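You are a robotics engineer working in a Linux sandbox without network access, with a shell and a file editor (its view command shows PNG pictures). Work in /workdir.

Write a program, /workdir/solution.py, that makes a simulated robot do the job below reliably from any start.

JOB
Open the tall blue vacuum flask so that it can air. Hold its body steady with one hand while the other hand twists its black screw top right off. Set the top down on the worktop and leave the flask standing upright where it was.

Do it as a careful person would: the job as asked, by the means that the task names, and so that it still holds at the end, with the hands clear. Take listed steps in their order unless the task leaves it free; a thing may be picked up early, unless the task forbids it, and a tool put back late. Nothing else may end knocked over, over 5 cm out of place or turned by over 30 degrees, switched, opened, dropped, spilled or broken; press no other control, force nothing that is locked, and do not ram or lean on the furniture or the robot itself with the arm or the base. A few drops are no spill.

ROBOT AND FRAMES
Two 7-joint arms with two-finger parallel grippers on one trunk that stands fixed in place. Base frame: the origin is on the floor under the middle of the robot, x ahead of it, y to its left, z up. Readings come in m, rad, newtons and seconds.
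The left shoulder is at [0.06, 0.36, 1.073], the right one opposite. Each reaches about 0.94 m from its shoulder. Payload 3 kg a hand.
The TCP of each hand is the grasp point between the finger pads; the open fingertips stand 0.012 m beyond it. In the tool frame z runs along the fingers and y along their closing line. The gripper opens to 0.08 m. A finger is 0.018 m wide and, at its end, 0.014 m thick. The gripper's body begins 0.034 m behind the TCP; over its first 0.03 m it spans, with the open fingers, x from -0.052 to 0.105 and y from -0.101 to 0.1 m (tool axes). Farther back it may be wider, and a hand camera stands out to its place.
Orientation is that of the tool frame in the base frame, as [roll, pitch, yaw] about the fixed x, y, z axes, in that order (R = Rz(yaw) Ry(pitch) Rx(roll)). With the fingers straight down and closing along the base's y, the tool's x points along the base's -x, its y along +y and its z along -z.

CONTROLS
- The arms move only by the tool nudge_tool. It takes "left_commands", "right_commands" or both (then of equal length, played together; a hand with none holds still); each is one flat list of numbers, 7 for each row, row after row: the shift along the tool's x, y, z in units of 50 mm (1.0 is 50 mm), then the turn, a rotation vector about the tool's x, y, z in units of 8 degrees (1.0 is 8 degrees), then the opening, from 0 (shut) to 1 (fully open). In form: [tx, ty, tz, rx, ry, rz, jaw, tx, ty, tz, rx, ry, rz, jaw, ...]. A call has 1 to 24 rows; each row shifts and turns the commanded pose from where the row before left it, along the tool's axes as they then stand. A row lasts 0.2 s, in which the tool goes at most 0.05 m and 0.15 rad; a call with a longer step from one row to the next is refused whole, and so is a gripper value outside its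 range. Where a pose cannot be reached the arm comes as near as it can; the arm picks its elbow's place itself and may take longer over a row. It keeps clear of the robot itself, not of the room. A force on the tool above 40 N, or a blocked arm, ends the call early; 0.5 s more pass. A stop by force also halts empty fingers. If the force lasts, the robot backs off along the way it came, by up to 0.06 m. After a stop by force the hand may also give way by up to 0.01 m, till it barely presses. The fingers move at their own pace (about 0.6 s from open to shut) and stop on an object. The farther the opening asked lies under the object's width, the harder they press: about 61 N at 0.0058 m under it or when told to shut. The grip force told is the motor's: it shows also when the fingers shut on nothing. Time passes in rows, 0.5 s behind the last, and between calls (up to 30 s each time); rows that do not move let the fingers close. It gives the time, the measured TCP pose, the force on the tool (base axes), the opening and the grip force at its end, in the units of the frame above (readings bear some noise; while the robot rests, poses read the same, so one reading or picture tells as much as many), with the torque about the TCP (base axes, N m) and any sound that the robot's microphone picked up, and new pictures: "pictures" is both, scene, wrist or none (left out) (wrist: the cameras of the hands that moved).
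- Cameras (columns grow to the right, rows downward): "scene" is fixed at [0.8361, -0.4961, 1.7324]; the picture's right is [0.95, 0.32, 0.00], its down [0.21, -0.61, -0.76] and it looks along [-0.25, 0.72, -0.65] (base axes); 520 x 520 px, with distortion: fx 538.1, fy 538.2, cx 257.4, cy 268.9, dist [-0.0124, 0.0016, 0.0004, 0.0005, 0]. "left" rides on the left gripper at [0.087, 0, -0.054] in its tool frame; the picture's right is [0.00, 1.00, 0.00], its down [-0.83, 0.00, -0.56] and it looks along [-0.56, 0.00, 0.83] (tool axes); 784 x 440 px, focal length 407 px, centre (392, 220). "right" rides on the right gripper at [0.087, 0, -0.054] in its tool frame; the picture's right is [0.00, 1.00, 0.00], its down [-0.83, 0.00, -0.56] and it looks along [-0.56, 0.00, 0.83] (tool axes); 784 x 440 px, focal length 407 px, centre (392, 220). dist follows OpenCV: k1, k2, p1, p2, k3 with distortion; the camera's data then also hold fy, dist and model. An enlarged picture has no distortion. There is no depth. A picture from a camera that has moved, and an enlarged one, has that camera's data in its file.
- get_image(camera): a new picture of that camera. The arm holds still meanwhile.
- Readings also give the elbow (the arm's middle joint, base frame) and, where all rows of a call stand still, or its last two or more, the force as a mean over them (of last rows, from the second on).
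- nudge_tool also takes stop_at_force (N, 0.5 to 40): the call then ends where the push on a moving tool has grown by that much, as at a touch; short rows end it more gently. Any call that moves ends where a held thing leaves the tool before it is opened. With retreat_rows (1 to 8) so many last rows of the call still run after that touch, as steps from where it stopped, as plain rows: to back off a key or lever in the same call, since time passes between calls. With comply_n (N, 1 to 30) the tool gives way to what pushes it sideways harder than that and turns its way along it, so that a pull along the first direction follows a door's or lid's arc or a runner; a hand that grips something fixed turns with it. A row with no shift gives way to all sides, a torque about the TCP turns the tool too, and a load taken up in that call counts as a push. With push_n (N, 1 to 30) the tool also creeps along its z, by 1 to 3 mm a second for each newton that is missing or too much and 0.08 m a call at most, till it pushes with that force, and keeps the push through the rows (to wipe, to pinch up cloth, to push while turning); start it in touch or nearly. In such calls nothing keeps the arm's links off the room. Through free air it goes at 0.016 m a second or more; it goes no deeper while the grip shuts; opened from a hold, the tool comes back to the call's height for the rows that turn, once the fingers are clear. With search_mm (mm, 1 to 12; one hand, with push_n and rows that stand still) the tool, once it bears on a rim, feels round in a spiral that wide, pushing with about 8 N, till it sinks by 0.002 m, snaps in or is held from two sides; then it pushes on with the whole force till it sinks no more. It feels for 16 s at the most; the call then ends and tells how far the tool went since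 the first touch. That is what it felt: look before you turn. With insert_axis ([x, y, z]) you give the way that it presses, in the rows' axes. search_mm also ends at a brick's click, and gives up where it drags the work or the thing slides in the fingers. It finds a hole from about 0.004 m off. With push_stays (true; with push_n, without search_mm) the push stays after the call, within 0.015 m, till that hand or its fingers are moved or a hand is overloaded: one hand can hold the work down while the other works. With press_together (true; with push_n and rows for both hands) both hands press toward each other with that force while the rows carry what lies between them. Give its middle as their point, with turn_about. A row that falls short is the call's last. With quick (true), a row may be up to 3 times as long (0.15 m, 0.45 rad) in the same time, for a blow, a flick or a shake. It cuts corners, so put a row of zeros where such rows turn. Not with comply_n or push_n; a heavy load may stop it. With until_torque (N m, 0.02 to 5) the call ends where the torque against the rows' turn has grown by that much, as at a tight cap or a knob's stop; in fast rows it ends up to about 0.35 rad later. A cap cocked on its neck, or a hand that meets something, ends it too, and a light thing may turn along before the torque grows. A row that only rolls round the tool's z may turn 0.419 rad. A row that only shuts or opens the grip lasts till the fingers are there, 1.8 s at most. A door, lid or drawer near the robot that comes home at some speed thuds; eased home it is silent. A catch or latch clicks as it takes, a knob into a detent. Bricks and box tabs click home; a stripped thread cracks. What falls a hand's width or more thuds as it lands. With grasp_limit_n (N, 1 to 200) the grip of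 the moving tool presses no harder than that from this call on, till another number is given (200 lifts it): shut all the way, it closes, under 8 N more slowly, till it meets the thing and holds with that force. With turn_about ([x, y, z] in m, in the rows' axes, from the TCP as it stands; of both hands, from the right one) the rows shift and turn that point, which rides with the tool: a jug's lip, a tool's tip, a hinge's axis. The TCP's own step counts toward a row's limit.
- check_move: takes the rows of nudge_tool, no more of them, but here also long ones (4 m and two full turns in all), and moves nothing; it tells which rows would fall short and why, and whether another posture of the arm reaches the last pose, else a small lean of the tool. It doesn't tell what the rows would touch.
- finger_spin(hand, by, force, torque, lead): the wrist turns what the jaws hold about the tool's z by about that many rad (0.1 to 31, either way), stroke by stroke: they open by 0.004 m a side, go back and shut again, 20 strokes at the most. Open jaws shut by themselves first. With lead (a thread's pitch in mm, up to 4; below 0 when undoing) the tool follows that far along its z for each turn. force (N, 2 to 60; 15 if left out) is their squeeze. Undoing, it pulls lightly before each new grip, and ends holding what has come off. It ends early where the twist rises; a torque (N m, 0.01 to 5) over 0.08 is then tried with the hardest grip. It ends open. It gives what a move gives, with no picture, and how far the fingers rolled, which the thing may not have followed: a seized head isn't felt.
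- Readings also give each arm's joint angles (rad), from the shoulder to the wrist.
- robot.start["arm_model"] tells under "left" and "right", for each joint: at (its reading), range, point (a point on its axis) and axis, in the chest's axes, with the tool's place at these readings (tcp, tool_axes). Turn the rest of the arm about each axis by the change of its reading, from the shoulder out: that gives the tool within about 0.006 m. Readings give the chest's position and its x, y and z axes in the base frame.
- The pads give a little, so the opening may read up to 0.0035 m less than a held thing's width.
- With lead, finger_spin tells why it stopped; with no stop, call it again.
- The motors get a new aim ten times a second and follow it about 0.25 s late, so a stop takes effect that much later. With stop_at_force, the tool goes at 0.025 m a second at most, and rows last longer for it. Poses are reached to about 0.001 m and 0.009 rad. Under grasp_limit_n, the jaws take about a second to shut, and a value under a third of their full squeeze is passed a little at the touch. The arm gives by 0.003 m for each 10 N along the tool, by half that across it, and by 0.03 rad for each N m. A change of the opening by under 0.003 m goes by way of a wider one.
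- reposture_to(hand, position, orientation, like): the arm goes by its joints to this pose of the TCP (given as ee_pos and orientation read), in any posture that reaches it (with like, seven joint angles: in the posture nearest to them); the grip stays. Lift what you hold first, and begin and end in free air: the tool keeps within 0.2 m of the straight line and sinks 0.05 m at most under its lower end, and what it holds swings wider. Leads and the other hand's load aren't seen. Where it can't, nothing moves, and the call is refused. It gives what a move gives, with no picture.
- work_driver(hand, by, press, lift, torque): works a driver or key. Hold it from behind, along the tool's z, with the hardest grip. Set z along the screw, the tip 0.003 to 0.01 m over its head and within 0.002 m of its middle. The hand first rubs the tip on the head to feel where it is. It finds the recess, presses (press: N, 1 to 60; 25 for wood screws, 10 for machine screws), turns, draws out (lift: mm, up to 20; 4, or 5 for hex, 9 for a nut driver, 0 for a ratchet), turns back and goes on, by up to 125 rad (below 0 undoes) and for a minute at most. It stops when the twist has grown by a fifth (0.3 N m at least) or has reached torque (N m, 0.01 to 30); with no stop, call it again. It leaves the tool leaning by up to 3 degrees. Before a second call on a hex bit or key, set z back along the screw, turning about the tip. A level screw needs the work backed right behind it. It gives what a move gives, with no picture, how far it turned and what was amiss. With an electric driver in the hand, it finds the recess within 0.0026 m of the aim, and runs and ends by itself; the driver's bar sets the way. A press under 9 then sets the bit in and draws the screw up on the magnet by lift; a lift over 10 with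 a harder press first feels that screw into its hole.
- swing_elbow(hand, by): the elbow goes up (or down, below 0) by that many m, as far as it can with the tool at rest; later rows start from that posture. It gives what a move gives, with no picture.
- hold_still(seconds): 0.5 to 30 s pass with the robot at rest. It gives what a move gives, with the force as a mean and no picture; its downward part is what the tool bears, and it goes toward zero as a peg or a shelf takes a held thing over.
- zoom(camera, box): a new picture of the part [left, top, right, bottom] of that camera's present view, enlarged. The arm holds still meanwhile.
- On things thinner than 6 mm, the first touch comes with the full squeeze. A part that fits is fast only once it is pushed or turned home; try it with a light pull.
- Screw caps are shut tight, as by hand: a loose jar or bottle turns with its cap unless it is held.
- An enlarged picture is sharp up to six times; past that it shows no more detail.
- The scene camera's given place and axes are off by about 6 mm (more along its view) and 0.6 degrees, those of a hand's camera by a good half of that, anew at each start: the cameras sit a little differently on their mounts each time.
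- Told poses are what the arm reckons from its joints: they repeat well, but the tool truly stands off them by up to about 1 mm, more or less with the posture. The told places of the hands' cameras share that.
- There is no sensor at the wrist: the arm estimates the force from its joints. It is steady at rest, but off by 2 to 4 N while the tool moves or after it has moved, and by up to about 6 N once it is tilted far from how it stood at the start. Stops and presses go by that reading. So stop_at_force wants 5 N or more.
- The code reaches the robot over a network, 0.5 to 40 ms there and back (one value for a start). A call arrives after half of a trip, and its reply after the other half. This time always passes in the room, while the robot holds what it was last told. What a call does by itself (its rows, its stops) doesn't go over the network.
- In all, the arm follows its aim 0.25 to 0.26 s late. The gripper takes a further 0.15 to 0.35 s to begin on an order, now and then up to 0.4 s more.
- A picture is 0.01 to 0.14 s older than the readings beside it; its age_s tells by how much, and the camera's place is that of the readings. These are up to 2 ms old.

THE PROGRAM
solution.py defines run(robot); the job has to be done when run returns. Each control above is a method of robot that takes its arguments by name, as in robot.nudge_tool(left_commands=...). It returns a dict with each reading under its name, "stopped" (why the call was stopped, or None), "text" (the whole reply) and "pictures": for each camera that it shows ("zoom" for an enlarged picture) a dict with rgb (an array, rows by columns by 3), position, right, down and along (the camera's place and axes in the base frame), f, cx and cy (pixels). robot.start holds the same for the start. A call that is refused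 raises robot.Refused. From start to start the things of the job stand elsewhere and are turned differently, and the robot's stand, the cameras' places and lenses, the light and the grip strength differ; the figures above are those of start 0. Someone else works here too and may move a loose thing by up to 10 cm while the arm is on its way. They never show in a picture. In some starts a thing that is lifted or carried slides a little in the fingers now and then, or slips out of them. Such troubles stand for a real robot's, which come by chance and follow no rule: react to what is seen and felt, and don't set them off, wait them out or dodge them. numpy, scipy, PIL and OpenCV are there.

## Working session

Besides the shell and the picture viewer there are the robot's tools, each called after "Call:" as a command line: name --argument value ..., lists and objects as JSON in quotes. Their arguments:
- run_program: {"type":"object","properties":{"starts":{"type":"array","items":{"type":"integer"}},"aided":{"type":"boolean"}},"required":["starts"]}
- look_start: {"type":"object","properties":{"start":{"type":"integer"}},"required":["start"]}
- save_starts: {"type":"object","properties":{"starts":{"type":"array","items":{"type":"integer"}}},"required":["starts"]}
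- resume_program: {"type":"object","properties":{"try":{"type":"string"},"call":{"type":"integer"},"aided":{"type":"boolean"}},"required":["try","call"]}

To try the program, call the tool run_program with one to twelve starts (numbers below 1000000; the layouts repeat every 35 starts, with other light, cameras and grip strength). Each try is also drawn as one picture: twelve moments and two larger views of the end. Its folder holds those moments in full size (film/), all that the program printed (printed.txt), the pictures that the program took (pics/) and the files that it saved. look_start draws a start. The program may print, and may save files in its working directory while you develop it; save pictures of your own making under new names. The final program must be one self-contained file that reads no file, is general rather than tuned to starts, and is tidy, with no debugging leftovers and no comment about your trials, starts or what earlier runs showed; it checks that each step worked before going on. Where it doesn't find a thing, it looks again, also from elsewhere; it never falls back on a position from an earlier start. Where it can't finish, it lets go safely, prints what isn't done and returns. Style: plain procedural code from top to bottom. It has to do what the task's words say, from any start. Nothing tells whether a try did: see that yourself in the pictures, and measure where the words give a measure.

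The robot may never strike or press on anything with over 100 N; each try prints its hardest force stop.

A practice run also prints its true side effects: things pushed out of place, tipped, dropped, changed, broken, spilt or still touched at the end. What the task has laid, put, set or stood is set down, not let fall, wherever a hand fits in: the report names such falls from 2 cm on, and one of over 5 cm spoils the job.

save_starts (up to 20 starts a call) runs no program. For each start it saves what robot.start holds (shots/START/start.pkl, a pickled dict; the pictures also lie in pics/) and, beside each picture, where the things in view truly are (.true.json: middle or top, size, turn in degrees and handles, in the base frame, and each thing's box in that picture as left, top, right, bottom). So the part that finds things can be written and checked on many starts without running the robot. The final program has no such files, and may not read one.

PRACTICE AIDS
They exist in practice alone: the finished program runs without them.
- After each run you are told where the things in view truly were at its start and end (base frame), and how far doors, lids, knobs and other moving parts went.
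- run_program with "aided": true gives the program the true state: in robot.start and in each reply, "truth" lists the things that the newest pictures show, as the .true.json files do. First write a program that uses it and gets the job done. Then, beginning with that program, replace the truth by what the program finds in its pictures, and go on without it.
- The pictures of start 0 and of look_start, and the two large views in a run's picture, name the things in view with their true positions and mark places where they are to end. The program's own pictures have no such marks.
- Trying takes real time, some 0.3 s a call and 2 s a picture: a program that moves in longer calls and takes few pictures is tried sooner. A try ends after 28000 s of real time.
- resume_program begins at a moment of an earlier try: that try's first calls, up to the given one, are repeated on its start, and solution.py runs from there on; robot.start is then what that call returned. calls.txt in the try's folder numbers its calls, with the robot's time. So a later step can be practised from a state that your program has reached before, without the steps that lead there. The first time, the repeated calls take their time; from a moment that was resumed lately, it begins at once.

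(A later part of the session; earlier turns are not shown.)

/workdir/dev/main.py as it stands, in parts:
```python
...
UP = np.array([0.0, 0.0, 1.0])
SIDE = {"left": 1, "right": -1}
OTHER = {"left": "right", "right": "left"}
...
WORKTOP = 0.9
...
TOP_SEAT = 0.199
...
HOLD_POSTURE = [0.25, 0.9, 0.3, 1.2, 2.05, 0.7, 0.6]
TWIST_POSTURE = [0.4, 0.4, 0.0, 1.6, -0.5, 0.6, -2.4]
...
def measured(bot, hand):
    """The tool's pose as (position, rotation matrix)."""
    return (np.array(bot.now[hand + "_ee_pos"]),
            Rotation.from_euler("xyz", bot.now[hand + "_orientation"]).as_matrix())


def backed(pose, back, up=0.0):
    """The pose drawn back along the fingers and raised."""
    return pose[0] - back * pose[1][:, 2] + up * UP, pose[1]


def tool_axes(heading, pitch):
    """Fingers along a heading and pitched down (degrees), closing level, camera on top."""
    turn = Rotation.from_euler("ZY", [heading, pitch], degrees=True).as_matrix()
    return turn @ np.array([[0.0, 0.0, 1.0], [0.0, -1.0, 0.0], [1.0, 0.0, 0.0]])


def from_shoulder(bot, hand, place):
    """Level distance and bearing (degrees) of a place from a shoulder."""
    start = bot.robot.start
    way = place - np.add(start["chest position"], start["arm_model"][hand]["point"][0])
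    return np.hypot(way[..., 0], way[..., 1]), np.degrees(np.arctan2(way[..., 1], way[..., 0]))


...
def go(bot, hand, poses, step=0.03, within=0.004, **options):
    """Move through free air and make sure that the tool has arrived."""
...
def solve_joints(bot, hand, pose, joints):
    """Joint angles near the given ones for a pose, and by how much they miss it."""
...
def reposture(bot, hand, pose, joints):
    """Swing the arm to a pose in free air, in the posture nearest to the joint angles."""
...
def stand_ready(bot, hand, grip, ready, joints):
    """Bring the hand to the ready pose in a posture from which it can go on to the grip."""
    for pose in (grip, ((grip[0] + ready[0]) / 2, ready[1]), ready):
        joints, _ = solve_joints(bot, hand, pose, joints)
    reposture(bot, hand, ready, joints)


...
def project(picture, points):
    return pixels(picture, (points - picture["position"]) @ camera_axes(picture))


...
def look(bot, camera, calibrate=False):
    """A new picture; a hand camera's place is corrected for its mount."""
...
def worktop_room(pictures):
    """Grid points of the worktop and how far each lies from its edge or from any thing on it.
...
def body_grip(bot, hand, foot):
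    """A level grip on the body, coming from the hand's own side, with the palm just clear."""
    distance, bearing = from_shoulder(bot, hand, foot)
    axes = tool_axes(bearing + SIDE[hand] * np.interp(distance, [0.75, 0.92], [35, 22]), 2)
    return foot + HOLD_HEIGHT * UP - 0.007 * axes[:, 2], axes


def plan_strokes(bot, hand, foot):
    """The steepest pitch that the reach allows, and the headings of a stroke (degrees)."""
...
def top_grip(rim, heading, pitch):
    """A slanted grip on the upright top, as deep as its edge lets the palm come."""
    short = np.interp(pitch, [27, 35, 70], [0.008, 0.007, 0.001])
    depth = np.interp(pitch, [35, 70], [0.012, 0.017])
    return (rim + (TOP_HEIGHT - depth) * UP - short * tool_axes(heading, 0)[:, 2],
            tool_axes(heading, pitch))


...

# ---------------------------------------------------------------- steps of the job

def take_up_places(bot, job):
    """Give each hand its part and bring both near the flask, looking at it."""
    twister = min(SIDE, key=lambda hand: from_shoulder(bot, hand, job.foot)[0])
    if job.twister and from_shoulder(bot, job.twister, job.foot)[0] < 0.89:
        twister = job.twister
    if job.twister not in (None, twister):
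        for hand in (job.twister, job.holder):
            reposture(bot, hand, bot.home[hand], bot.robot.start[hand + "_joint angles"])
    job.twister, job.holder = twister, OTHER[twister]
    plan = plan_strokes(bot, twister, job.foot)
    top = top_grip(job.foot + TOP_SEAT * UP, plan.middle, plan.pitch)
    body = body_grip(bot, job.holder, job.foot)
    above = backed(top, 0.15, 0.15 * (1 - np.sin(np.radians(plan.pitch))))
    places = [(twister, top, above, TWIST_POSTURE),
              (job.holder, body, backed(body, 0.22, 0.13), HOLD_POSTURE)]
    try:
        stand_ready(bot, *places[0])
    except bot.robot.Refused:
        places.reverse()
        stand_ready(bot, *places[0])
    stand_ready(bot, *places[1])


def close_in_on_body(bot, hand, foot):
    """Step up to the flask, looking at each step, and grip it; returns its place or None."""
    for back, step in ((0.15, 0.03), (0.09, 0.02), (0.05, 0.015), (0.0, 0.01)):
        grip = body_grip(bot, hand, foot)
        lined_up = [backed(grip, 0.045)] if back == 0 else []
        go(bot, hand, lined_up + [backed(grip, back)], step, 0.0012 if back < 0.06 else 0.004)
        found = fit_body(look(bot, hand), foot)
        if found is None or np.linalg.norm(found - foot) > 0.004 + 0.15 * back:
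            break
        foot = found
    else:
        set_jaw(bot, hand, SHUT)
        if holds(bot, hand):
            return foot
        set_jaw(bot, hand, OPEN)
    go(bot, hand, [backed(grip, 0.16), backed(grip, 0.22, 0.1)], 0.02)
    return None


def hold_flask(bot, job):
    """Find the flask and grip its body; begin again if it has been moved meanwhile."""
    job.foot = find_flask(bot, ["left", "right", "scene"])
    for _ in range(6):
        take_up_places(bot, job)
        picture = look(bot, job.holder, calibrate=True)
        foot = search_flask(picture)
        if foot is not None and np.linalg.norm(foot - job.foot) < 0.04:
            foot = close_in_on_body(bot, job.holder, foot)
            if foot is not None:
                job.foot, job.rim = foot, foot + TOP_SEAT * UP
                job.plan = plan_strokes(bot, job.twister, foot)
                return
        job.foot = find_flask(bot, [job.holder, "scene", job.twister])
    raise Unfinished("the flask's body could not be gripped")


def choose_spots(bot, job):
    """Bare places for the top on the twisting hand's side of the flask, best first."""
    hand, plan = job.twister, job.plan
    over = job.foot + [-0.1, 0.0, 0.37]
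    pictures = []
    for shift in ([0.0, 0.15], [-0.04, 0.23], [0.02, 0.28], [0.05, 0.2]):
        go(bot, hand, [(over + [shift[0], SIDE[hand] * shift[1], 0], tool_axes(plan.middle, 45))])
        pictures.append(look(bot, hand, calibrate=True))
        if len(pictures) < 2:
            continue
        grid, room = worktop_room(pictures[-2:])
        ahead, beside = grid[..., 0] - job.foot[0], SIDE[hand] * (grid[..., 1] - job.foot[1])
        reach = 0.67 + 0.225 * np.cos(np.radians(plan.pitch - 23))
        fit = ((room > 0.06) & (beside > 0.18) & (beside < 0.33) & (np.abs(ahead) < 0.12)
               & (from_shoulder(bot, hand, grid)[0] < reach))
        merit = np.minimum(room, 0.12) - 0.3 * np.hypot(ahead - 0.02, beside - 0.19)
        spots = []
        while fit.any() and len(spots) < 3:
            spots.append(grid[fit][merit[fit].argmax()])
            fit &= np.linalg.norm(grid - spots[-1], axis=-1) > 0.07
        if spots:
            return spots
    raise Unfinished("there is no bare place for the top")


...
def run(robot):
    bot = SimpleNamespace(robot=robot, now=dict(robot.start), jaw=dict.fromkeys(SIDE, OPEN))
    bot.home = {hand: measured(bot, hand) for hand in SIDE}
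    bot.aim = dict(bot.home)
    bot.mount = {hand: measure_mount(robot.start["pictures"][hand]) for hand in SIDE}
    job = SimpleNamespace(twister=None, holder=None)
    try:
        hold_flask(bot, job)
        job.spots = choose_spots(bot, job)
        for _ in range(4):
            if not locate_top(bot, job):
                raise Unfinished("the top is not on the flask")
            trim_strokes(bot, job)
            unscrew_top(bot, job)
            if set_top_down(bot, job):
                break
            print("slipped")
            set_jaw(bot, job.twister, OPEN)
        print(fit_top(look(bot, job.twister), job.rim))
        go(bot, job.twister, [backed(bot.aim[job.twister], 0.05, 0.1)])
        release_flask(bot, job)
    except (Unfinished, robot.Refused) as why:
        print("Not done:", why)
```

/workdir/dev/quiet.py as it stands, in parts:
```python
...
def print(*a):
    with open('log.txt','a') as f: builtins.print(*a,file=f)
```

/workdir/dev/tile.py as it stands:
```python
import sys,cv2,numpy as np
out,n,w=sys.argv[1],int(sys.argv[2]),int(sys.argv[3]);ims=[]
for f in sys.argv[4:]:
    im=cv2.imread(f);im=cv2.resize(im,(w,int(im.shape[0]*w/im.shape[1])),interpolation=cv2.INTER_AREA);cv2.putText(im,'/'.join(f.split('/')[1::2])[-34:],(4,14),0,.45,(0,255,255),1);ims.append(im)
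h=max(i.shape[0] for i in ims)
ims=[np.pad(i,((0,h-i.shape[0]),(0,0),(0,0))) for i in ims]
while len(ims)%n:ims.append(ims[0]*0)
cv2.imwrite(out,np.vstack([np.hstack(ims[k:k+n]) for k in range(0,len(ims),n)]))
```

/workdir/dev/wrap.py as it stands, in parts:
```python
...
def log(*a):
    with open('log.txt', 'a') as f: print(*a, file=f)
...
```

Call:
run_program --starts '[6,0,1,10]'

```text
start 6: the program ran to its end; ended at 8 s after 3 calls; force stops 0; side effects: none; picture: runs/006_start6/film.png
truly, at the start (base frame, m): vacuum flask middle [0.716, 0.088, 1.026], turned 32.0 degrees; flask cup middle [0.716, 0.088, 1.132], turned 32.0 degrees
truly, at the end (base frame, m): vacuum flask middle [0.716, 0.088, 1.026], turned 32.0 degrees; flask cup middle [0.716, 0.088, 1.132], turned 32.0 degrees
Not done: stopped (left hand): the arm was blocked; the commanded pose is now the measured one

start 0: the program ran to its end; ended at 18 s after 11 calls; force stops 0; side effects: none; picture: runs/006_start0/film.png
truly, at the start (base frame, m): vacuum flask middle [0.89, 0.069, 1.026], turned 121.0 degrees; flask cup middle [0.89, 0.069, 1.132], turned 121.0 degrees
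truly, at the end (base frame, m): vacuum flask middle [0.89, 0.069, 1.026], turned 121.0 degrees; flask cup middle [0.89, 0.069, 1.132], turned 121.0 degrees; mug middle [1.06, 0.08, 0.947], turned -120.0 degrees; teaspoon middle [1.02, 0.24, 0.907], turned -80.0 degrees; dish brush middle [0.99, -0.13, 0.92], turned -90.0 degrees; pan cupboard drawer middle [1.0, -0.033, 0.777], slid to 0.0 (shut 0.0, open 0.595); dial middle [1.21, 0.16, 0.948], turned to 0.0 degrees (shut 0.0, open 355.0); tumbler middle [1.16, 0.27, 0.946], turned -90.0 degrees; cereal bowl middle [1.215, 0.0, 0.934], turned -90.0 degrees; kitchen timer middle [1.21, 0.16, 0.917], turned -90.0 degrees; measuring jug middle [1.065, 0.45, 0.972], turned -70.0 degrees
truly, parts that move: pan cupboard drawer slides from 0 (shut) to 595 (open) mm: 0 at the start, 0 to 0 on the way, 0 at the end; dial turns from 0 (shut) to 355 (open) degrees: 0 at the start, 0 to 0 on the way, 0 at the end
Not done: stopped in row 6 (right hand): the arm was blocked; the commanded pose is now the measured one

start 1: the program ran to its end; ended at 141 s after 86 calls; force stops 0; side effects: none; picture: runs/006_start1/film.png
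truly, at the start (base frame, m): vacuum flask middle [0.756, 0.207, 1.026], turned -127.0 degrees; flask cup middle [0.756, 0.207, 1.132], turned -127.0 degrees
truly, at the end (base frame, m): vacuum flask middle [0.755, 0.207, 1.026], turned -127.0 degrees; flask cup middle [0.797, 0.398, 0.933], turned -110.0 degrees; measuring jug middle [1.015, 0.4, 0.972], turned -70.0 degrees; kitchen scale tare button middle [0.949, 0.535, 0.919], slid to -0.0 (shut 0.0, open 0.002)
truly, parts that move: pan cupboard drawer slides from 0 (shut) to 595 (open) mm: 0 at the start, 0 to 0 on the way, 0 at the end; top drawer unit drawer slides from 0 (shut) to 595 (open) mm: 0 at the start, 0 to 0 on the way, 0 at the end; kitchen scale tare button slides from 0 (shut) to 2 (open) mm: -0 at the start, -0 to -0 on the way, -0 at the end; dial turns from 0 (shut) to 355 (open) degrees: 0 at the start, 0 to 0 on the way, 0 at the end
[0.7963 0.3974 0.8969]

start 10: the program ran to its end; ended at 5 s after 3 calls; force stops 0; side effects: none; picture: runs/006_start10/film.png
truly, at the start (base frame, m): vacuum flask middle [0.703, -0.211, 1.026], turned -159.0 degrees; flask cup middle [0.703, -0.211, 1.132], turned -159.0 degrees
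truly, at the end (base frame, m): vacuum flask middle [0.703, -0.211, 1.026], turned -159.0 degrees; flask cup middle [0.703, -0.211, 1.132], turned -159.0 degrees; dish brush middle [0.89, -0.18, 0.92], turned -90.0 degrees
Not done: it found no way there; nothing moved
```

```bash
cd /workdir; for s in 6 0 10; do cut -c1-300 runs/006_start$s/log.txt; done; grep -m2 check runs/006_start1/log.txt; head -12 runs/006_start1/log.txt | grep repos; python3 dev/tile.py dev/a.png 3 520 runs/006_start6/film/11* runs/006_start0/film/11* runs/006_start10/film/11*
```

```text
  = measure_mount (np.float32(0.26358593), array([ 0.0008,  0.0008, -0.0008,  0.    ]))
  = measure_mount (np.float32(0.4680389), array([-0.0022, -0.001 , -0.0024,  0.003 ]))
1 look left find_flask/hold_flask []
  = search_flask [0.72  0.085 0.9  ]
  = plan_strokes namespace(first=np.float64(-38.63774136874833), last=np.float64(19.36225863125167), middle=np.float64(-9.63774136874833), pitch=np.float64(65.7160399788705))
2 repos l reposture/stand_ready/take_up_places/hold_flask 5.5 [0.6571, 0.0957, 1.2986] F [-1.3, 1.0, -1.4] w 0.08 q [0.32, 0.07, 0.13, 1.53, -0.14, 1.14, -2.83]
3 repos r reposture/stand_ready/take_up_places/hold_flask 7.9 [0.4237, 0.0268, 1.3033] F [0.5, -1.5, -0.6] w 0.08 q [-0.34, -0.88, 1.03, 2.18, -0.22, 0.74, -0.67] the left forearm leant on something, up to 37 N stops so far: 1 stopped (left hand): the arm was blocked; the commanded pose is now the m
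  = measure_mount (np.float32(0.5021916), array([-0.0002, -0.0011,  0.0026,  0.006 ]))
  = measure_mount (np.float32(0.47349003), array([-0.0001,  0.0015,  0.001 , -0.003 ]))
1 look left find_flask/hold_flask []
  = search_flask [0.895 0.065 0.9  ]
  = plan_strokes namespace(first=np.float64(-35.45403330811092), last=np.float64(18.940661338904466), middle=np.float64(-8.256685984603228), pitch=np.float64(35.63717283608791))
2 repos l reposture/stand_ready/take_up_places/hold_flask 5.3 [0.7677, 0.0838, 1.3027] F [-0.8, -0.1, -1.2] w 0.0801 q [0.3, 0.22, 0.09, 1.56, -0.48, 0.46, -2.58]
3 repos r reposture/stand_ready/take_up_places/hold_flask 9.2 [0.669, 0.0454, 1.1222] F [-1.6, -1.1, -1.6] w 0.0801 q [-1.37, -1.38, 1.56, 2.04, -0.07, -0.35, -1.69]
4 look right hold_flask []
  = measure_mount (np.float32(0.6132908), array([-0.0001,  0.0016,  0.0012, -0.003 ]))
  = search_flask [0.89 0.07 0.9 ]
5 nudge r close_in_on_body/hold_flask 11.9 [0.7338, 0.056, 0.9909] F [-3.1, 0.3, -0.4] w 0.0801 q [-1.58, -1.71, 1.62, 1.78, 0.09, -0.31, -1.52]
6 look right close_in_on_body/hold_flask []
  = fit_outline (array([0.8913, 0.0687, 0.9   ]), np.float64(0.875))
7 nudge r close_in_on_body/hold_flask 13.5 [0.7941, 0.0605, 0.9894] F [-1.4, -0.3, -0.6] w 0.0801 q [-1.78, -1.72, 1.58, 1.51, 0.08, -0.24, -1.5]
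8 look right close_in_on_body/hold_flask []
  = fit_outline (array([0.8904, 0.0686, 0.9   ]), np.float64(0.905511811023622))
9 nudge r close_in_on_body/hold_flask 15.4 [0.8329, 0.064, 0.9873] F [0.9, 1.4, 0.1] w 0.0801 q [-1.93, -1.73, 1.55, 1.28, 0.07, -0.16, -1.48]
10 look right close_in_on_body/hold_flask []
  = fit_outline (array([0.8904, 0.0685, 0.9   ]), np.float64(0.9627329192546584))
11 nudge r close_in_on_body/hold_flask 17.8 [0.8549, 0.068, 0.993] F [0.2, 0.8, 0.4] w 0.0801 q [-2.03, -1.71, 1.53, 1.12, 0.05, -0.1, -1.48] the right forearm leant on something, up to 38 N stops so far: 1 stopped in row 6 (right hand): the arm was blocked; the commanded pose is now the measured on
  = measure_mount (np.float32(0.55914664), array([-0.0016,  0.0012,  0.0022,  0.003 ]))
  = measure_mount (np.float32(0.43088043), array([-0.0019,  0.0004, -0.0048,  0.0015]))
1 look left find_flask/hold_flask []
  = search_flask [ 0.705 -0.22   0.9  ]
  = plan_strokes namespace(first=np.float64(-29.763990692236302), last=np.float64(28.236009307763698), middle=np.float64(-0.7639906922363018), pitch=np.float64(71.989089966506))
2 repos r reposture/stand_ready/take_up_places/hold_flask 5.1 [0.6574, -0.2193, 1.298] F [0.3, -0.8, 0.2] w 0.0801 q [0.18, 0.0, 0.08, 1.58, -0.09, 1.26, -2.86]
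3 REFUSED reposture_to reposture/stand_ready/take_up_places/hold_flask it found no way there; nothing moved
21 check every row is in reach
22 check every row is in reach
2 repos l reposture/stand_ready/take_up_places/hold_flask 5.3 [0.6959, 0.2045, 1.2983] F [-0.6, 2.0, -1.4] w 0.08 q [0.19, 0.07, 0.08, 1.53, -0.14, 1.13, -2.83]
3 repos r reposture/stand_ready/take_up_places/hold_flask 9.1 [0.5416, 0.1447, 1.1222] F [-0.8, 0.0, 1.2] w 0.08 q [-1.05, -1.41, 1.51, 2.16, -0.16, -0.33, -1.59]
```

View /workdir/dev/a.png

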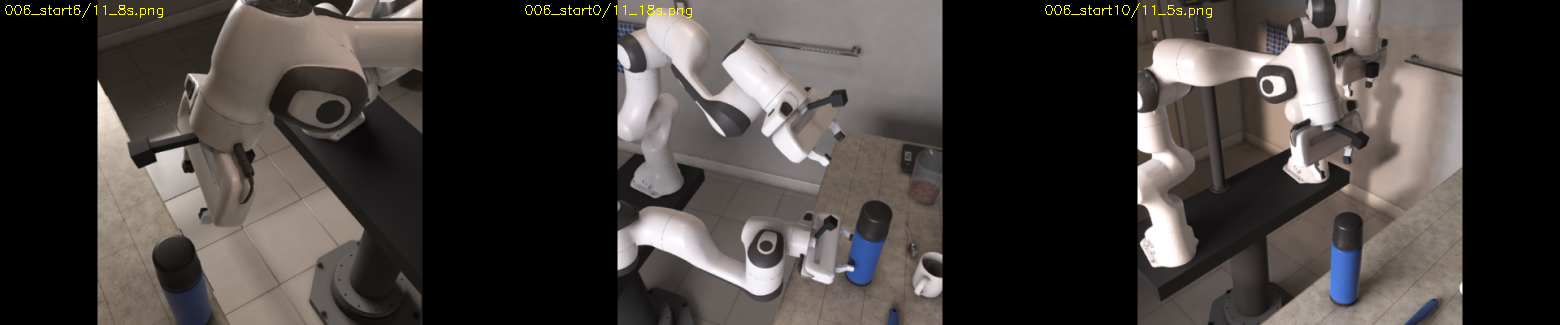

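```bash
cd /workdir/dev; python3 - <<'E'
s=open('main.py').read()
s=s.replace("tool_axes(bearing + SIDE[hand] * np.interp(distance, [0.75, 0.92], [35, 22]), 2)","tool_axes(bearing - SIDE[hand] * np.interp(distance, [0.75, 0.92], [35, 22]), 2)")
a=s.index('def take_up_places');b=s.index('def close_in_on_body')
s=s[:a]+'''def spread_arms(bot):
    """Park each hand in front of its own shoulder, where it has room to turn over."""
    for hand in SIDE:
        here, axes = bot.aim[hand]
        go(bot, hand, [(np.array([0.45, 0.4 * SIDE[hand], max(here[2], WORKTOP + 0.42)]), axes)])
        bot.parked[hand] = bot.aim[hand], bot.now[hand + "_joint angles"]


def take_up_places(bot, job):
    """Give each hand its part and bring both near the flask, looking at it."""
    twister = min(SIDE, key=lambda hand: from_shoulder(bot, hand, job.foot)[0])
    if job.twister and from_shoulder(bot, job.twister, job.foot)[0] < 0.87:
        twister = job.twister
    if job.twister not in (None, twister):
        for hand in (job.twister, job.holder):
            reposture(bot, hand, *bot.parked[hand])
    job.twister, job.holder = twister, OTHER[twister]
    body = body_grip(bot, job.holder, job.foot)
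    stand_ready(bot, job.holder, body, backed(body, 0.22, 0.11), HOLD_POSTURE)
    plan = plan_strokes(bot, twister, job.foot)
    top = top_grip(job.foot + TOP_SEAT * UP, plan.middle, plan.pitch)
    stand_ready(bot, twister, top, survey_pose(twister, job.foot, plan.middle, 0), TWIST_POSTURE)


'''+s[b:]
s=s.replace('''# ---------------------------------------------------------------- steps of the job
''','''def survey_pose(hand, foot, heading, number):
    """One of a few poses from which a hand sees the worktop on its side of the flask."""
    ahead, beside = [(-0.1, 0.15), (-0.14, 0.23), (-0.08, 0.28), (-0.05, 0.2)][number]
    return foot + [ahead, SIDE[hand] * beside, 0.38], tool_axes(heading, 45)


# ---------------------------------------------------------------- steps of the job
''')
old=s[s.index('    over = job.foot + [-0.1'):s.index('        pictures.append(look(bot, hand, calibrate=True))')]
s=s.replace(old,'''    pictures = []
    for number in range(4):
        go(bot, hand, [survey_pose(hand, job.foot, plan.middle, number)])
''')
s=s.replace('''["left", "right", "scene"])
''','''["left", "right", "scene"])
    spread_arms(bot)
''')
s=s.replace('''    bot.home = {hand: measured(bot, hand) for hand in SIDE}
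    bot.aim = dict(bot.home)
''','''    bot.aim = {hand: measured(bot, hand) for hand in SIDE}
    bot.parked = {}
''')
open('main.py','w').write(s)
E
cat > t4.py <<'E'
import main as M, numpy as np, kin
from types import SimpleNamespace as NS
np.set_printoptions(precision=2,suppress=True,linewidth=190)
bot=NS(robot=NS(start=kin.S))
def balls(h,q):
    t,R,P,A=kin.fk(h,q)
    B=[(P[3],.08),((P[3]+P[4])/2,.07),(P[4],.08),(P[6],.07),(P[6]-.05*R[:,2],.05),(t-.12*R[:,2],.055)]+[(t+R@np.array(v),r) for v,r in (([0,.08,-.06],.035),([0,-.08,-.06],.035),([.087,0,-.054],.025),([-.035,0,-.05],.025),([0,.048,0],.015),([0,-.048,0],.015))]
    return np.array([b[0] for b in B]),np.array([b[1] for b in B])
def chain(h,grip,ready,q):
    e0=None
    for p in (grip,((grip[0]+ready[0])/2,ready[1]),ready):
        q,e=M.solve_joints(bot,h,p,q);e0=e if e0 is None else e0
    return q,e0,e
for x in (.6,.67,.75,.83,.89,.92):
  for y in (-.08,0,.1,.21,.31):
    f=np.array([x,y,.9]);tw,ho='left','right';q={}
    for h in M.SIDE:q[h],_=M.solve_joints(bot,h,(np.array([.45,.4*M.SIDE[h],1.33]),np.diag([-1.,1,-1])),kin.S[h+'_joint angles'])
    b=M.body_grip(bot,ho,f);qh,e0,e1=chain(ho,b,M.backed(b,.22,.11),M.HOLD_POSTURE)
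    pl=M.plan_strokes(bot,tw,f);qt,e2,e3=chain(tw,M.top_grip(f+[0,0,.199],pl.middle,pl.pitch),M.survey_pose(tw,f,pl.middle,0),M.TWIST_POSTURE)
    m=[9,9,9]
    for a,c in [(q[ho]+(qh-q[ho])*t,q[tw]) for t in np.linspace(0,1,20)]+[(qh,q[tw]+(qt-q[tw])*t) for t in np.linspace(0,1,20)]:
        A,ra=balls(ho,a);B,rb=balls(tw,c);P=np.vstack([A,B]);r=np.r_[ra,rb]
        m=np.minimum(m,[(np.linalg.norm(A[:,None]-B,axis=2)-ra[:,None]-rb).min(),(np.hypot(np.maximum(np.linalg.norm(P[:,:2]-f[:2],axis=1)-.038,0),np.maximum(P[:,2]-1.165,0))-r).min(),(P[:,2]-r-.9).min()])
    print(x,y,'arms/flask/top',m,'ik',np.array([e0,e1,e2,e3]),qh,qt)
E
python3 t4.py
```

```text
0.6 -0.08 arms/flask/top [0.3  0.13 0.14] ik [0. 0. 0. 0.] [-0.4  -0.34  0.13  2.72  1.73  1.43  0.75] [ 0.42 -0.49  0.15  2.33 -0.04  0.51 -2.98]
0.6 0 arms/flask/top [0.31 0.15 0.14] ik [0. 0. 0. 0.] [-0.3  -0.24  0.23  2.63  1.8   1.39  0.74] [ 0.37 -0.61  0.07  2.43 -0.04  0.54 -3.03]
0.6 0.1 arms/flask/top [0.32 0.15 0.14] ik [0. 0. 0. 0.] [-0.19 -0.1   0.34  2.47  1.86  1.3   0.74] [ 0.29 -0.73 -0.03  2.51 -0.08  0.58 -3.06]
0.6 0.21 arms/flask/top [0.31 0.14 0.14] ik [0. 0. 0. 0.] [-0.05  0.05  0.43  2.3   1.96  1.13  0.72] [ 0.17 -0.78 -0.15  2.53 -0.16  0.6  -3.07]
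0.6 0.31 arms/flask/top [0.28 0.14 0.14] ik [0. 0. 0. 0.] [0.08 0.18 0.53 2.13 2.11 0.91 0.64] [ 0.08 -0.76 -0.26  2.5  -0.25  0.6  -3.05]
0.67 -0.08 arms/flask/top [0.29 0.13 0.14] ik [0. 0. 0. 0.] [-0.37 -0.19  0.18  2.57  1.82  1.34  0.74] [ 0.33 -0.3   0.18  2.16 -0.08  0.49 -2.97]
0.67 0 arms/flask/top [0.3  0.15 0.14] ik [0. 0. 0. 0.] [-0.29 -0.1   0.26  2.47  1.86  1.29  0.74] [ 0.29 -0.41  0.1   2.27 -0.05  0.5  -3.02]
0.67 0.1 arms/flask/top [0.31 0.15 0.14] ik [0. 0. 0. 0.] [-0.17  0.02  0.34  2.33  1.91  1.19  0.73] [ 0.22 -0.5  -0.    2.35 -0.06  0.51 -3.06]
0.67 0.21 arms/flask/top [0.3  0.14 0.14] ik [0. 0. 0. 0.] [-0.03  0.13  0.44  2.2   2.06  0.99  0.67] [ 0.13 -0.54 -0.12  2.38 -0.11  0.52 -3.08]
0.67 0.31 arms/flask/top [0.28 0.14 0.14] ik [0. 0. 0. 0.] [0.09 0.27 0.54 2.01 2.2  0.79 0.57] [ 0.04 -0.52 -0.21  2.35 -0.15  0.52 -3.08]
0.75 -0.08 arms/flask/top [0.29 0.14 0.14] ik [0. 0. 0. 0.] [-0.34 -0.01  0.21  2.37  1.88  1.23  0.74] [ 0.25 -0.08  0.2   1.93 -0.15  0.51 -2.92]
0.75 0 arms/flask/top [0.29 0.15 0.14] ik [0. 0. 0. 0.] [-0.25  0.04  0.28  2.31  1.95  1.15  0.72] [ 0.2  -0.18  0.14  2.04 -0.09  0.49 -2.99]
0.75 0.1 arms/flask/top [0.29 0.14 0.14] ik [0. 0. 0. 0.] [-0.13  0.11  0.37  2.21  2.05  1.02  0.68] [ 0.14 -0.25  0.05  2.13 -0.06  0.49 -3.05]
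0.75 0.21 arms/flask/top [0.28 0.14 0.14] ik [0. 0. 0. 0.] [0.01 0.24 0.45 2.04 2.19 0.83 0.6 ] [ 0.06 -0.29 -0.06  2.16 -0.06  0.49 -3.09]
0.75 0.31 arms/flask/top [0.28 0.14 0.14] ik [0.08 0.   0.   0.  ] [ 1.15  0.45 -0.66  1.85  2.37  0.96  0.82] [-0.02 -0.26 -0.14  2.13 -0.06  0.48 -3.12]
0.83 -0.08 arms/flask/top [0.27 0.15 0.14] ik [0. 0. 0. 0.] [-0.28  0.1   0.26  2.23  2.04  1.05  0.7 ] [ 0.12  0.16  0.32  1.65 -0.21  0.57 -2.93]
0.83 0 arms/flask/top [0.27 0.15 0.14] ik [0. 0. 0. 0.] [-0.2   0.15  0.32  2.16  2.1   0.97  0.67] [ 0.12  0.06  0.2   1.77 -0.16  0.54 -2.94]
0.83 0.1 arms/flask/top [0.27 0.14 0.14] ik [0. 0. 0. 0.] [-0.08  0.24  0.39  2.04  2.2   0.84  0.61] [ 0.06 -0.01  0.11  1.86 -0.09  0.51 -3.01]
0.83 0.21 arms/flask/top [0.27 0.14 0.14] ik [0.11 0.   0.   0.  ] [ 0.98  0.43 -0.62  1.86  2.36  0.95  0.8 ] [-0.03 -0.04  0.03  1.89 -0.05  0.5  -3.07]
0.83 0.31 arms/flask/top [0.28 0.14 0.14] ik [0.27 0.   0.   0.  ] [ 1.42  1.01 -1.24  1.65  2.69  1.15  1.24] [-0.12 -0.02 -0.03  1.87 -0.02  0.51 -3.11]
0.89 -0.08 arms/flask/top [0.25 0.15 0.14] ik [0. 0. 0. 0.] [-0.24  0.19  0.3   2.1   2.16  0.91  0.64] [ 0.02  0.38  0.45  1.38 -0.26  0.64 -3.01]
0.89 0 arms/flask/top [0.26 0.15 0.14] ik [0. 0. 0. 0.] [-0.15  0.25  0.34  2.02  2.22  0.83  0.61] [-0.03  0.27  0.36  1.51 -0.2   0.6  -3.  ]
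0.89 0.1 arms/flask/top [0.26 0.14 0.14] ik [0.11 0.   0.   0.  ] [ 0.7   0.37 -0.45  1.89  2.33  0.91  0.74] [-0.02  0.18  0.19  1.61 -0.16  0.57 -2.96]
0.89 0.21 arms/flask/top [0.27 0.14 0.13] ik [0.4 0.  0.  0. ] [ 1.34  0.98 -1.26  1.72  2.68  1.17  1.21] [-0.09  0.15  0.1   1.65 -0.1   0.56 -3.03]
0.89 0.31 arms/flask/top [0.27 0.14 0.09] ik [0.2 0.  0.  0. ] [-0.24  1.44  1.51  1.44  0.05 -0.13  1.66] [-0.18  0.17  0.05  1.62 -0.06  0.56 -3.07]
0.92 -0.08 arms/flask/top [0.25 0.15 0.14] ik [0.   0.   0.08 0.  ] [-0.21  0.24  0.3   2.02  2.22  0.83  0.61] [ 0.35  0.46  0.02  1.21 -0.01  0.69 -3.14]
0.92 0 arms/flask/top [0.25 0.15 0.14] ik [0. 0. 0. 0.] [-0.14  0.32  0.35  1.92  2.24  0.77  0.59] [-0.07  0.38  0.43  1.36 -0.22  0.65 -3.05]
0.92 0.1 arms/flask/top [0.26 0.14 0.14] ik [0.28 0.   0.   0.  ] [ 1.23  0.77 -1.16  1.84  2.56  1.14  1.06] [-0.12  0.29  0.31  1.47 -0.18  0.61 -3.02]
0.92 0.21 arms/flask/top [0.27 0.14 0.14] ik [0.39 0.   0.   0.  ] [ 1.26  1.04 -1.23  1.6   2.69  1.13  1.25] [-0.14  0.26  0.17  1.51 -0.14  0.59 -3.01]
0.92 0.31 arms/flask/top [0.26 0.14 0.12] ik [0.58 0.   0.   0.  ] [-0.16  1.45  1.49  1.29  0.03 -0.07  1.69] [-0.22  0.28  0.11  1.48 -0.1   0.6  -3.04]
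```

```bash
cd /workdir/dev; cat main.py wrap.py > ../solution.py; cat > summ.py <<'E'
import sys,re,glob,pickle,numpy as np,cv2,main as M
ims=[]
for d in sorted(glob.glob('../runs/'+sys.argv[1]+'*')):
    L=open(d+'/log.txt').read().split('\n')
    sh=[float(re.findall(r'([\d.]+)\)+$',l)[0]) for l in L if 'fit_outline' in l]
    pulls=[]
    for a,b in zip(L,L[1:]):
        if re.search(r'nudge . (unscrew_top|pull\w*/unscrew_top)\S* ',a) and re.search(r'nudge . \S*unscrew_top\S* ',b) and 'set_jaw' not in b:
            A,B=[[eval(x) for x in re.findall(r'\[[^\]]*\]',l)[:2]] for l in (a,b)]
            if abs(A[0][0]-B[0][0])<.002 and B[0][2]-A[0][2]>0 and B[0][2]-A[0][2]<.01:pulls.append('%.1f/%.0f'%((B[0][2]-A[0][2])*1000,B[1][2]-A[1][2]))
    print(d[8:],'shares',np.round(sorted(sh)[:3],2),'searches',sum('search_flask' in l for l in L),'pulls',*pulls)
    for l in L:
        if re.search('leant|REFUSED|left the tool|fall short|blocked|sound|thud|limit',l):print('     ',re.sub(r'q \[.*?\]','',l)[:260])
    F=sorted(glob.glob(d+'/look*choose_spots.pkl'))
    if len(F)>1:
        P=[pickle.load(open(f,'rb')) for f in F[-2:]];g,room=M.worktop_room(P);uv=M.project(P[0],g).astype(np.float32)
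        v=cv2.remap(P[0]['rgb'],uv[...,0],uv[...,1],1);v[room==0,0]=200;v[room>.06,1]=np.minimum(v[room>.06,1],215)+40
        for l in L:
            if '= choose_spots' in l:
                x,y=map(float,re.findall(r'array\(\[ *([-\d.]+) *, *([-\d.]+)',l)[0]);cv2.circle(v,(int((y+.7)/.0025),int((x-.45)/.0025)),15,(0,0,255),2)
                j=int(np.clip((y+.7)/.0025-160,0,240))
        ims.append(cv2.putText(v[:,j:j+320][::-1,::-1,::-1].copy(),d[12:],(3,15),0,.5,(255,255,255)))
while len(ims)%4:ims.append(ims[0]*0)
cv2.imwrite('a.png',np.vstack([np.hstack(ims[i:i+4]) for i in range(0,len(ims),4)]))
E
```

```text
(no output)
```

Call:
run_program --starts '[6,0,10,20]' --aided true

```text
start 6: the program ran to its end; ended at 142 s after 89 calls; force stops 0; side effects: none; picture: runs/007_start6/film.png
truly, at the start (base frame, m): vacuum flask middle [0.716, 0.088, 1.026], turned 32.0 degrees; flask cup middle [0.716, 0.088, 1.132], turned 32.0 degrees
truly, at the end (base frame, m): vacuum flask middle [0.716, 0.088, 1.026], turned 39.0 degrees; flask cup middle [0.774, 0.276, 0.933], turned 43.0 degrees; dish brush middle [0.94, -0.18, 0.92], turned -90.0 degrees; measuring jug middle [1.015, 0.4, 0.972], turned -70.0 degrees; teaspoon middle [0.97, 0.19, 0.907], turned -80.0 degrees
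truly, parts that move: pan cupboard drawer slides from 0 (shut) to 595 (open) mm: 0 at the start, 0 to 0 on the way, 0 at the end; dial turns from 0 (shut) to 355 (open) degrees: 0 at the start, 0 to 0 on the way, 0 at the end
[0.7723 0.2754 0.8975]

start 0: the program ran to its end; ended at 152 s after 91 calls; force stops 0; side effects: none; picture: runs/007_start0/film.png
truly, at the start (base frame, m): vacuum flask middle [0.89, 0.069, 1.026], turned 121.0 degrees; flask cup middle [0.89, 0.069, 1.132], turned 121.0 degrees
truly, at the end (base frame, m): vacuum flask middle [0.889, 0.066, 1.026], turned 125.0 degrees; flask cup middle [0.898, 0.252, 0.933], turned 120.0 degrees; dish brush middle [0.99, -0.13, 0.92], turned -90.0 degrees; teaspoon middle [1.02, 0.24, 0.907], turned -80.0 degrees; measuring jug middle [1.065, 0.45, 0.972], turned -70.0 degrees; mug middle [1.06, 0.08, 0.947], turned -120.0 degrees
truly, parts that move: pan cupboard drawer slides from 0 (shut) to 595 (open) mm: 0 at the start, 0 to 0 on the way, 0 at the end; dial turns from 0 (shut) to 355 (open) degrees: 0 at the start, 0 to 0 on the way, 0 at the end; kitchen scale tare button slides from 0 (shut) to 2 (open) mm: -0 at the start, -0 to -0 on the way, -0 at the end
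[0.8988 0.2513 0.9001]

start 10: the program ran to its end; ended at 146 s after 89 calls; force stops 0; side effects: none; picture: runs/007_start10/film.png
truly, at the start (base frame, m): vacuum flask middle [0.703, -0.211, 1.026], turned -159.0 degrees; flask cup middle [0.703, -0.211, 1.132], turned -159.0 degrees
truly, at the end (base frame, m): vacuum flask middle [0.7, -0.211, 1.026], turned -158.0 degrees; flask cup middle [0.739, -0.401, 0.933], turned -141.0 degrees; mug middle [0.96, 0.03, 0.947], turned -120.0 degrees; dish brush middle [0.89, -0.18, 0.92], turned -90.0 degrees
truly, parts that move: pan cupboard drawer slides from 0 (shut) to 595 (open) mm: 0 at the start, 0 to 0 on the way, 0 at the end
[ 0.7383 -0.4006  0.8982]

start 20: the program ran to its end; ended at 146 s after 94 calls; force stops 0; side effects: none; picture: runs/007_start20/film.png
truly, at the start (base frame, m): vacuum flask middle [0.786, -0.073, 1.026], turned -161.0 degrees; flask cup middle [0.786, -0.073, 1.132], turned -161.0 degrees
truly, at the end (base frame, m): vacuum flask middle [0.786, -0.073, 1.026], turned -161.0 degrees; flask cup middle [0.847, -0.273, 0.933], turned -145.0 degrees; dish brush middle [0.99, -0.18, 0.92], turned -90.0 degrees
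truly, parts that move: pan cupboard drawer slides from 0 (shut) to 595 (open) mm: 0 at the start, 0 to 0 on the way, 0 at the end
[ 0.8474 -0.2744  0.898 ]
```

```bash
cd /workdir/dev; python3 summ.py 007
```

```text
007_start0 shares [0.76 0.77 0.78] searches 2 pulls 2.2/-8 2.8/-9 1.9/-10 2.0/-9 1.6/-12 1.8/-11 4.6/-2
007_start10 shares [0.79 0.79 0.8 ] searches 2 pulls 1.0/-12 0.8/-12 1.4/-9 1.5/-11 1.6/-11 2.2/-10 4.8/-0
007_start20 shares [0.87 0.88 0.89] searches 2 pulls 1.6/-8 0.7/-6 1.7/-8 1.8/-9 2.0/-8 1.8/-8 4.3/-0
007_start6 shares [0.84 0.89 0.9 ] searches 2 pulls 1.6/-9 1.8/-10 1.2/-9 1.5/-9 1.3/-9 1.4/-10 4.5/-4
```

View /workdir/dev/a.png

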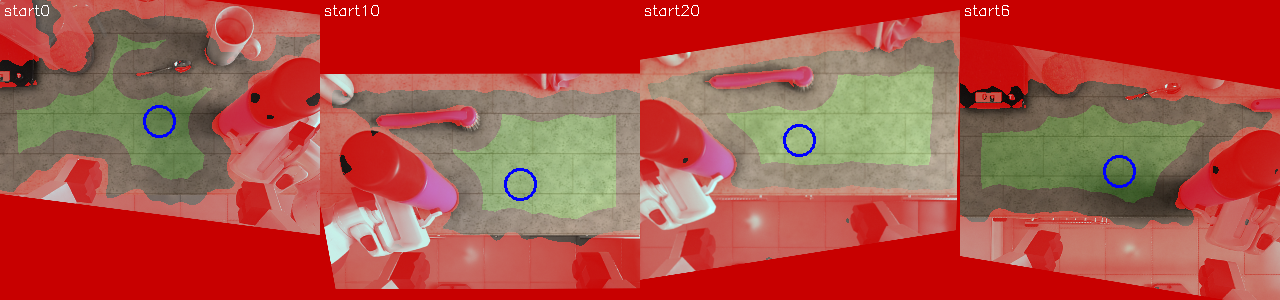

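Call:
run_program --starts '[2,3,5,7,8,12,14,15,17,21,23,24]' --aided true

```text
start 2: the program ran to its end; ended at 149 s after 90 calls; force stops 0; side effects: none; picture: runs/008_start2/film.png
truly, at the start (base frame, m): vacuum flask middle [0.772, -0.048, 1.026], turned 34.0 degrees; flask cup middle [0.772, -0.048, 1.132], turned 34.0 degrees
truly, at the end (base frame, m): vacuum flask middle [0.773, -0.05, 1.026], turned 44.0 degrees; flask cup middle [0.794, -0.239, 0.933], turned 50.0 degrees; dish brush middle [0.94, -0.18, 0.92], turned -90.0 degrees
truly, parts that move: pan cupboard drawer slides from 0 (shut) to 595 (open) mm: 0 at the start, 0 to 0 on the way, 0 at the end; dial turns from 0 (shut) to 355 (open) degrees: 0 at the start, 0 to 0 on the way, 0 at the end
[ 0.7936 -0.2393  0.8984]

start 3: the program ran to its end; ended at 146 s after 89 calls; force stops 0; side effects: none; picture: runs/008_start3/film.png
truly, at the start (base frame, m): vacuum flask middle [0.711, 0.025, 1.026], turned -60.0 degrees; flask cup middle [0.711, 0.025, 1.132], turned -60.0 degrees
truly, at the end (base frame, m): vacuum flask middle [0.711, 0.024, 1.026], turned -61.0 degrees; flask cup middle [0.781, 0.215, 0.933], turned -43.0 degrees; dish brush middle [0.94, -0.18, 0.92], turned -90.0 degrees; teaspoon middle [0.97, 0.19, 0.907], turned -80.0 degrees; measuring jug middle [1.015, 0.4, 0.972], turned -70.0 degrees
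truly, parts that move: pan cupboard drawer slides from 0 (shut) to 595 (open) mm: 0 at the start, 0 to 0 on the way, 0 at the end
[0.781  0.2133 0.8982]

start 5: the program ran to its end; ended at 144 s after 91 calls; force stops 0; side effects: none; picture: runs/008_start5/film.png
truly, at the start (base frame, m): vacuum flask middle [0.758, -0.076, 1.026], turned -158.0 degrees; flask cup middle [0.758, -0.076, 1.132], turned -158.0 degrees
truly, at the end (base frame, m): vacuum flask middle [0.758, -0.076, 1.026], turned -159.0 degrees; flask cup middle [0.769, -0.272, 0.933], turned -144.0 degrees; dish brush middle [0.89, -0.13, 0.92], turned -90.0 degrees
truly, parts that move: pan cupboard drawer slides from 0 (shut) to 595 (open) mm: 0 at the start, 0 to 0 on the way, 0 at the end; store cupboard drawer slides from 0 (shut) to 595 (open) mm: 0 at the start, 0 to 0 on the way, 0 at the end
[ 0.7705 -0.2707  0.9002]

start 7: the program ran to its end; ended at 130 s after 87 calls; force stops 0; side effects: flask is still touched; picture: runs/008_start7/film.png
truly, at the start (base frame, m): vacuum flask middle [0.822, 0.048, 1.026], turned 0.0 degrees; flask cup middle [0.822, 0.048, 1.132], turned 0.0 degrees
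truly, at the end (base frame, m): vacuum flask middle [0.822, 0.049, 1.027], turned 3.0 degrees; flask cup middle [0.778, 0.123, 0.937], turned 20.0 degrees; mug middle [0.96, 0.03, 0.947], turned -120.0 degrees; teaspoon middle [0.92, 0.19, 0.907], turned -80.0 degrees; dish brush middle [0.89, -0.18, 0.92], turned -90.0 degrees; dial middle [1.11, 0.11, 0.948], turned to 0.0 degrees (shut 0.0, open 355.0); tumbler middle [1.06, 0.22, 0.946], turned -90.0 degrees; kitchen timer middle [1.11, 0.11, 0.917], turned -90.0 degrees; measuring jug middle [0.965, 0.4, 0.972], turned -70.0 degrees
truly, parts that move: pan cupboard drawer slides from 0 (shut) to 595 (open) mm: 0 at the start, 0 to 0 on the way, 0 at the end; dial turns from 0 (shut) to 355 (open) degrees: 0 at the start, 0 to 0 on the way, 0 at the end
slipped
Not done: the top is not on the flask

start 8: the program ran to its end; ended at 148 s after 89 calls; force stops 0; side effects: none; picture: runs/008_start8/film.png
truly, at the start (base frame, m): vacuum flask middle [0.859, 0.069, 1.026], turned -143.0 degrees
truly, at the end (base frame, m): vacuum flask middle [0.858, 0.069, 1.026], turned -143.0 degrees; flask cup middle [0.879, 0.255, 0.933], turned -126.0 degrees; dish brush middle [0.94, -0.18, 0.92], turned -90.0 degrees; measuring jug middle [1.015, 0.4, 0.972], turned -70.0 degrees; teaspoon middle [0.97, 0.19, 0.907], turned -80.0 degrees; mug middle [1.01, 0.03, 0.947], turned -120.0 degrees; kitchen scale tare button middle [0.949, 0.535, 0.919], slid to -0.0 (shut 0.0, open 0.002); tumbler middle [1.11, 0.22, 0.946], turned -90.0 degrees
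truly, parts that move: pan cupboard drawer slides from 0 (shut) to 595 (open) mm: 0 at the start, 0 to 0 on the way, 0 at the end; dial turns from 0 (shut) to 355 (open) degrees: 0 at the start, 0 to 0 on the way, 0 at the end; kitchen scale tare button slides from 0 (shut) to 2 (open) mm: -0 at the start, -0 to -0 on the way, -0 at the end
[0.8795 0.2547 0.8988]

start 12: the program ran to its end; ended at 142 s after 89 calls; force stops 0; side effects: none; picture: runs/008_start12/film.png
truly, at the start (base frame, m): vacuum flask middle [0.695, -0.124, 1.026], turned 41.0 degrees; flask cup middle [0.695, -0.124, 1.132], turned 41.0 degrees
truly, at the end (base frame, m): vacuum flask middle [0.695, -0.124, 1.026], turned 41.0 degrees; flask cup middle [0.74, -0.305, 0.933], turned 58.0 degrees; dish brush middle [0.89, -0.23, 0.92], turned -90.0 degrees
truly, parts that move: pan cupboard drawer slides from 0 (shut) to 595 (open) mm: 0 at the start, 0 to 0 on the way, 0 at the end
[ 0.74   -0.3052  0.8989]

start 14: the program ran to its end; ended at 141 s after 87 calls; force stops 0; side effects: none; picture: runs/008_start14/film.png
truly, at the start (base frame, m): vacuum flask middle [0.851, 0.106, 1.026], turned 134.0 degrees
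truly, at the end (base frame, m): vacuum flask middle [0.852, 0.106, 1.026], turned 133.0 degrees; flask cup middle [0.869, 0.295, 0.933], turned 149.0 degrees; dish brush middle [0.99, -0.13, 0.92], turned -90.0 degrees; teaspoon middle [1.02, 0.24, 0.907], turned -80.0 degrees; measuring jug middle [1.065, 0.45, 0.972], turned -70.0 degrees; mug middle [1.06, 0.08, 0.947], turned -120.0 degrees
truly, parts that move: pan cupboard drawer slides from 0 (shut) to 595 (open) mm: 0 at the start, 0 to 0 on the way, 0 at the end; dial turns from 0 (shut) to 355 (open) degrees: 0 at the start, 0 to 0 on the way, 0 at the end
[0.8693 0.2938 0.8986]

start 15: the program ran to its end; ended at 136 s after 88 calls; force stops 0; side effects: flask/cap on the floor; flask is still touched; picture: runs/008_start15/film.png
truly, at the start (base frame, m): vacuum flask middle [0.729, -0.038, 1.026], turned 86.0 degrees; flask cup middle [0.729, -0.038, 1.132], turned 86.0 degrees
truly, at the end (base frame, m): vacuum flask middle [0.729, -0.039, 1.027], turned 89.0 degrees; dish brush middle [0.94, -0.18, 0.92], turned -90.0 degrees
truly, parts that move: pan cupboard drawer slides from 0 (shut) to 595 (open) mm: 0 at the start, 0 to 0 on the way, 0 at the end
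slipped
Not done: the top is not on the flask

start 17: the program ran to its end; ended at 147 s after 87 calls; force stops 0; side effects: none; picture: runs/008_start17/film.png
truly, at the start (base frame, m): vacuum flask middle [0.783, -0.027, 1.026], turned 110.0 degrees; flask cup middle [0.783, -0.027, 1.132], turned 109.0 degrees
truly, at the end (base frame, m): vacuum flask middle [0.783, -0.027, 1.026], turned 110.0 degrees; flask cup middle [0.803, -0.217, 0.933], turned 126.0 degrees; dish brush middle [0.94, -0.18, 0.92], turned -90.0 degrees; mug middle [1.01, 0.03, 0.947], turned -120.0 degrees
truly, parts that move: pan cupboard drawer slides from 0 (shut) to 595 (open) mm: 0 at the start, 0 to 0 on the way, 0 at the end
[ 0.8041 -0.2172  0.8988]

start 21: the program ran to its end; ended at 144 s after 89 calls; force stops 0; side effects: none; picture: runs/008_start21/film.png
truly, at the start (base frame, m): vacuum flask middle [0.783, 0.088, 1.026], turned -15.0 degrees; flask cup middle [0.783, 0.088, 1.132], turned -15.0 degrees
truly, at the end (base frame, m): vacuum flask middle [0.783, 0.089, 1.026], turned -16.0 degrees; flask cup middle [0.803, 0.277, 0.933], turned 1.0 degrees; dish brush middle [0.94, -0.23, 0.92], turned -90.0 degrees; measuring jug middle [1.015, 0.35, 0.972], turned -70.0 degrees; mug middle [1.01, -0.02, 0.947], turned -120.0 degrees; teaspoon middle [0.97, 0.14, 0.907], turned -80.0 degrees
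truly, parts that move: pan cupboard drawer slides from 0 (shut) to 595 (open) mm: 0 at the start, 0 to 0 on the way, 0 at the end; dial turns from 0 (shut) to 355 (open) degrees: 0 at the start, 0 to 0 on the way, 0 at the end; top drawer unit drawer slides from 0 (shut) to 595 (open) mm: 0 at the start, 0 to 0 on the way, 0 at the end; kitchen scale tare button slides from 0 (shut) to 2 (open) mm: -0 at the start, -0 to -0 on the way, -0 at the end
[0.8029 0.2768 0.8977]

start 23: the program ran to its end; ended at 157 s after 102 calls; force stops 0; side effects: flask was pushed out of place; picture: runs/008_start23/film.png
truly, at the start (base frame, m): vacuum flask middle [0.788, -0.118, 1.026], turned 60.0 degrees; flask cup middle [0.788, -0.118, 1.132], turned 60.0 degrees
truly, at the end (base frame, m): vacuum flask middle [0.821, -0.183, 1.026], turned 96.0 degrees; dish brush middle [0.94, -0.18, 0.92], turned -90.0 degrees; flask cup middle [0.821, -0.312, 0.937], turned 123.0 degrees; mug middle [1.01, 0.03, 0.947], turned -120.0 degrees; teaspoon middle [0.97, 0.19, 0.907], turned -80.0 degrees; side plate middle [1.185, -0.26, 0.91], turned -90.0 degrees
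truly, parts that move: pan cupboard drawer slides from 0 (shut) to 595 (open) mm: 0 at the start, 0 to 0 on the way, 0 at the end; dial turns from 0 (shut) to 355 (open) degrees: 0 at the start, 0 to 0 on the way, 0 at the end
slipped
slipped
Not done: the top is not on the flask

start 24: the program ran to its end; ended at 145 s after 89 calls; force stops 0; side effects: none; picture: runs/008_start24/film.png
truly, at the start (base frame, m): vacuum flask middle [0.691, -0.142, 1.026], turned 169.0 degrees; flask cup middle [0.691, -0.142, 1.132], turned 169.0 degrees
truly, at the end (base frame, m): vacuum flask middle [0.691, -0.142, 1.026], turned 169.0 degrees; flask cup middle [0.777, -0.332, 0.933], turned -173.0 degrees; dish brush middle [0.94, -0.13, 0.92], turned -90.0 degrees
truly, parts that move: pan cupboard drawer slides from 0 (shut) to 595 (open) mm: 0 at the start, 0 to 0 on the way, 0 at the end
[ 0.7767 -0.3318  0.8974]
```

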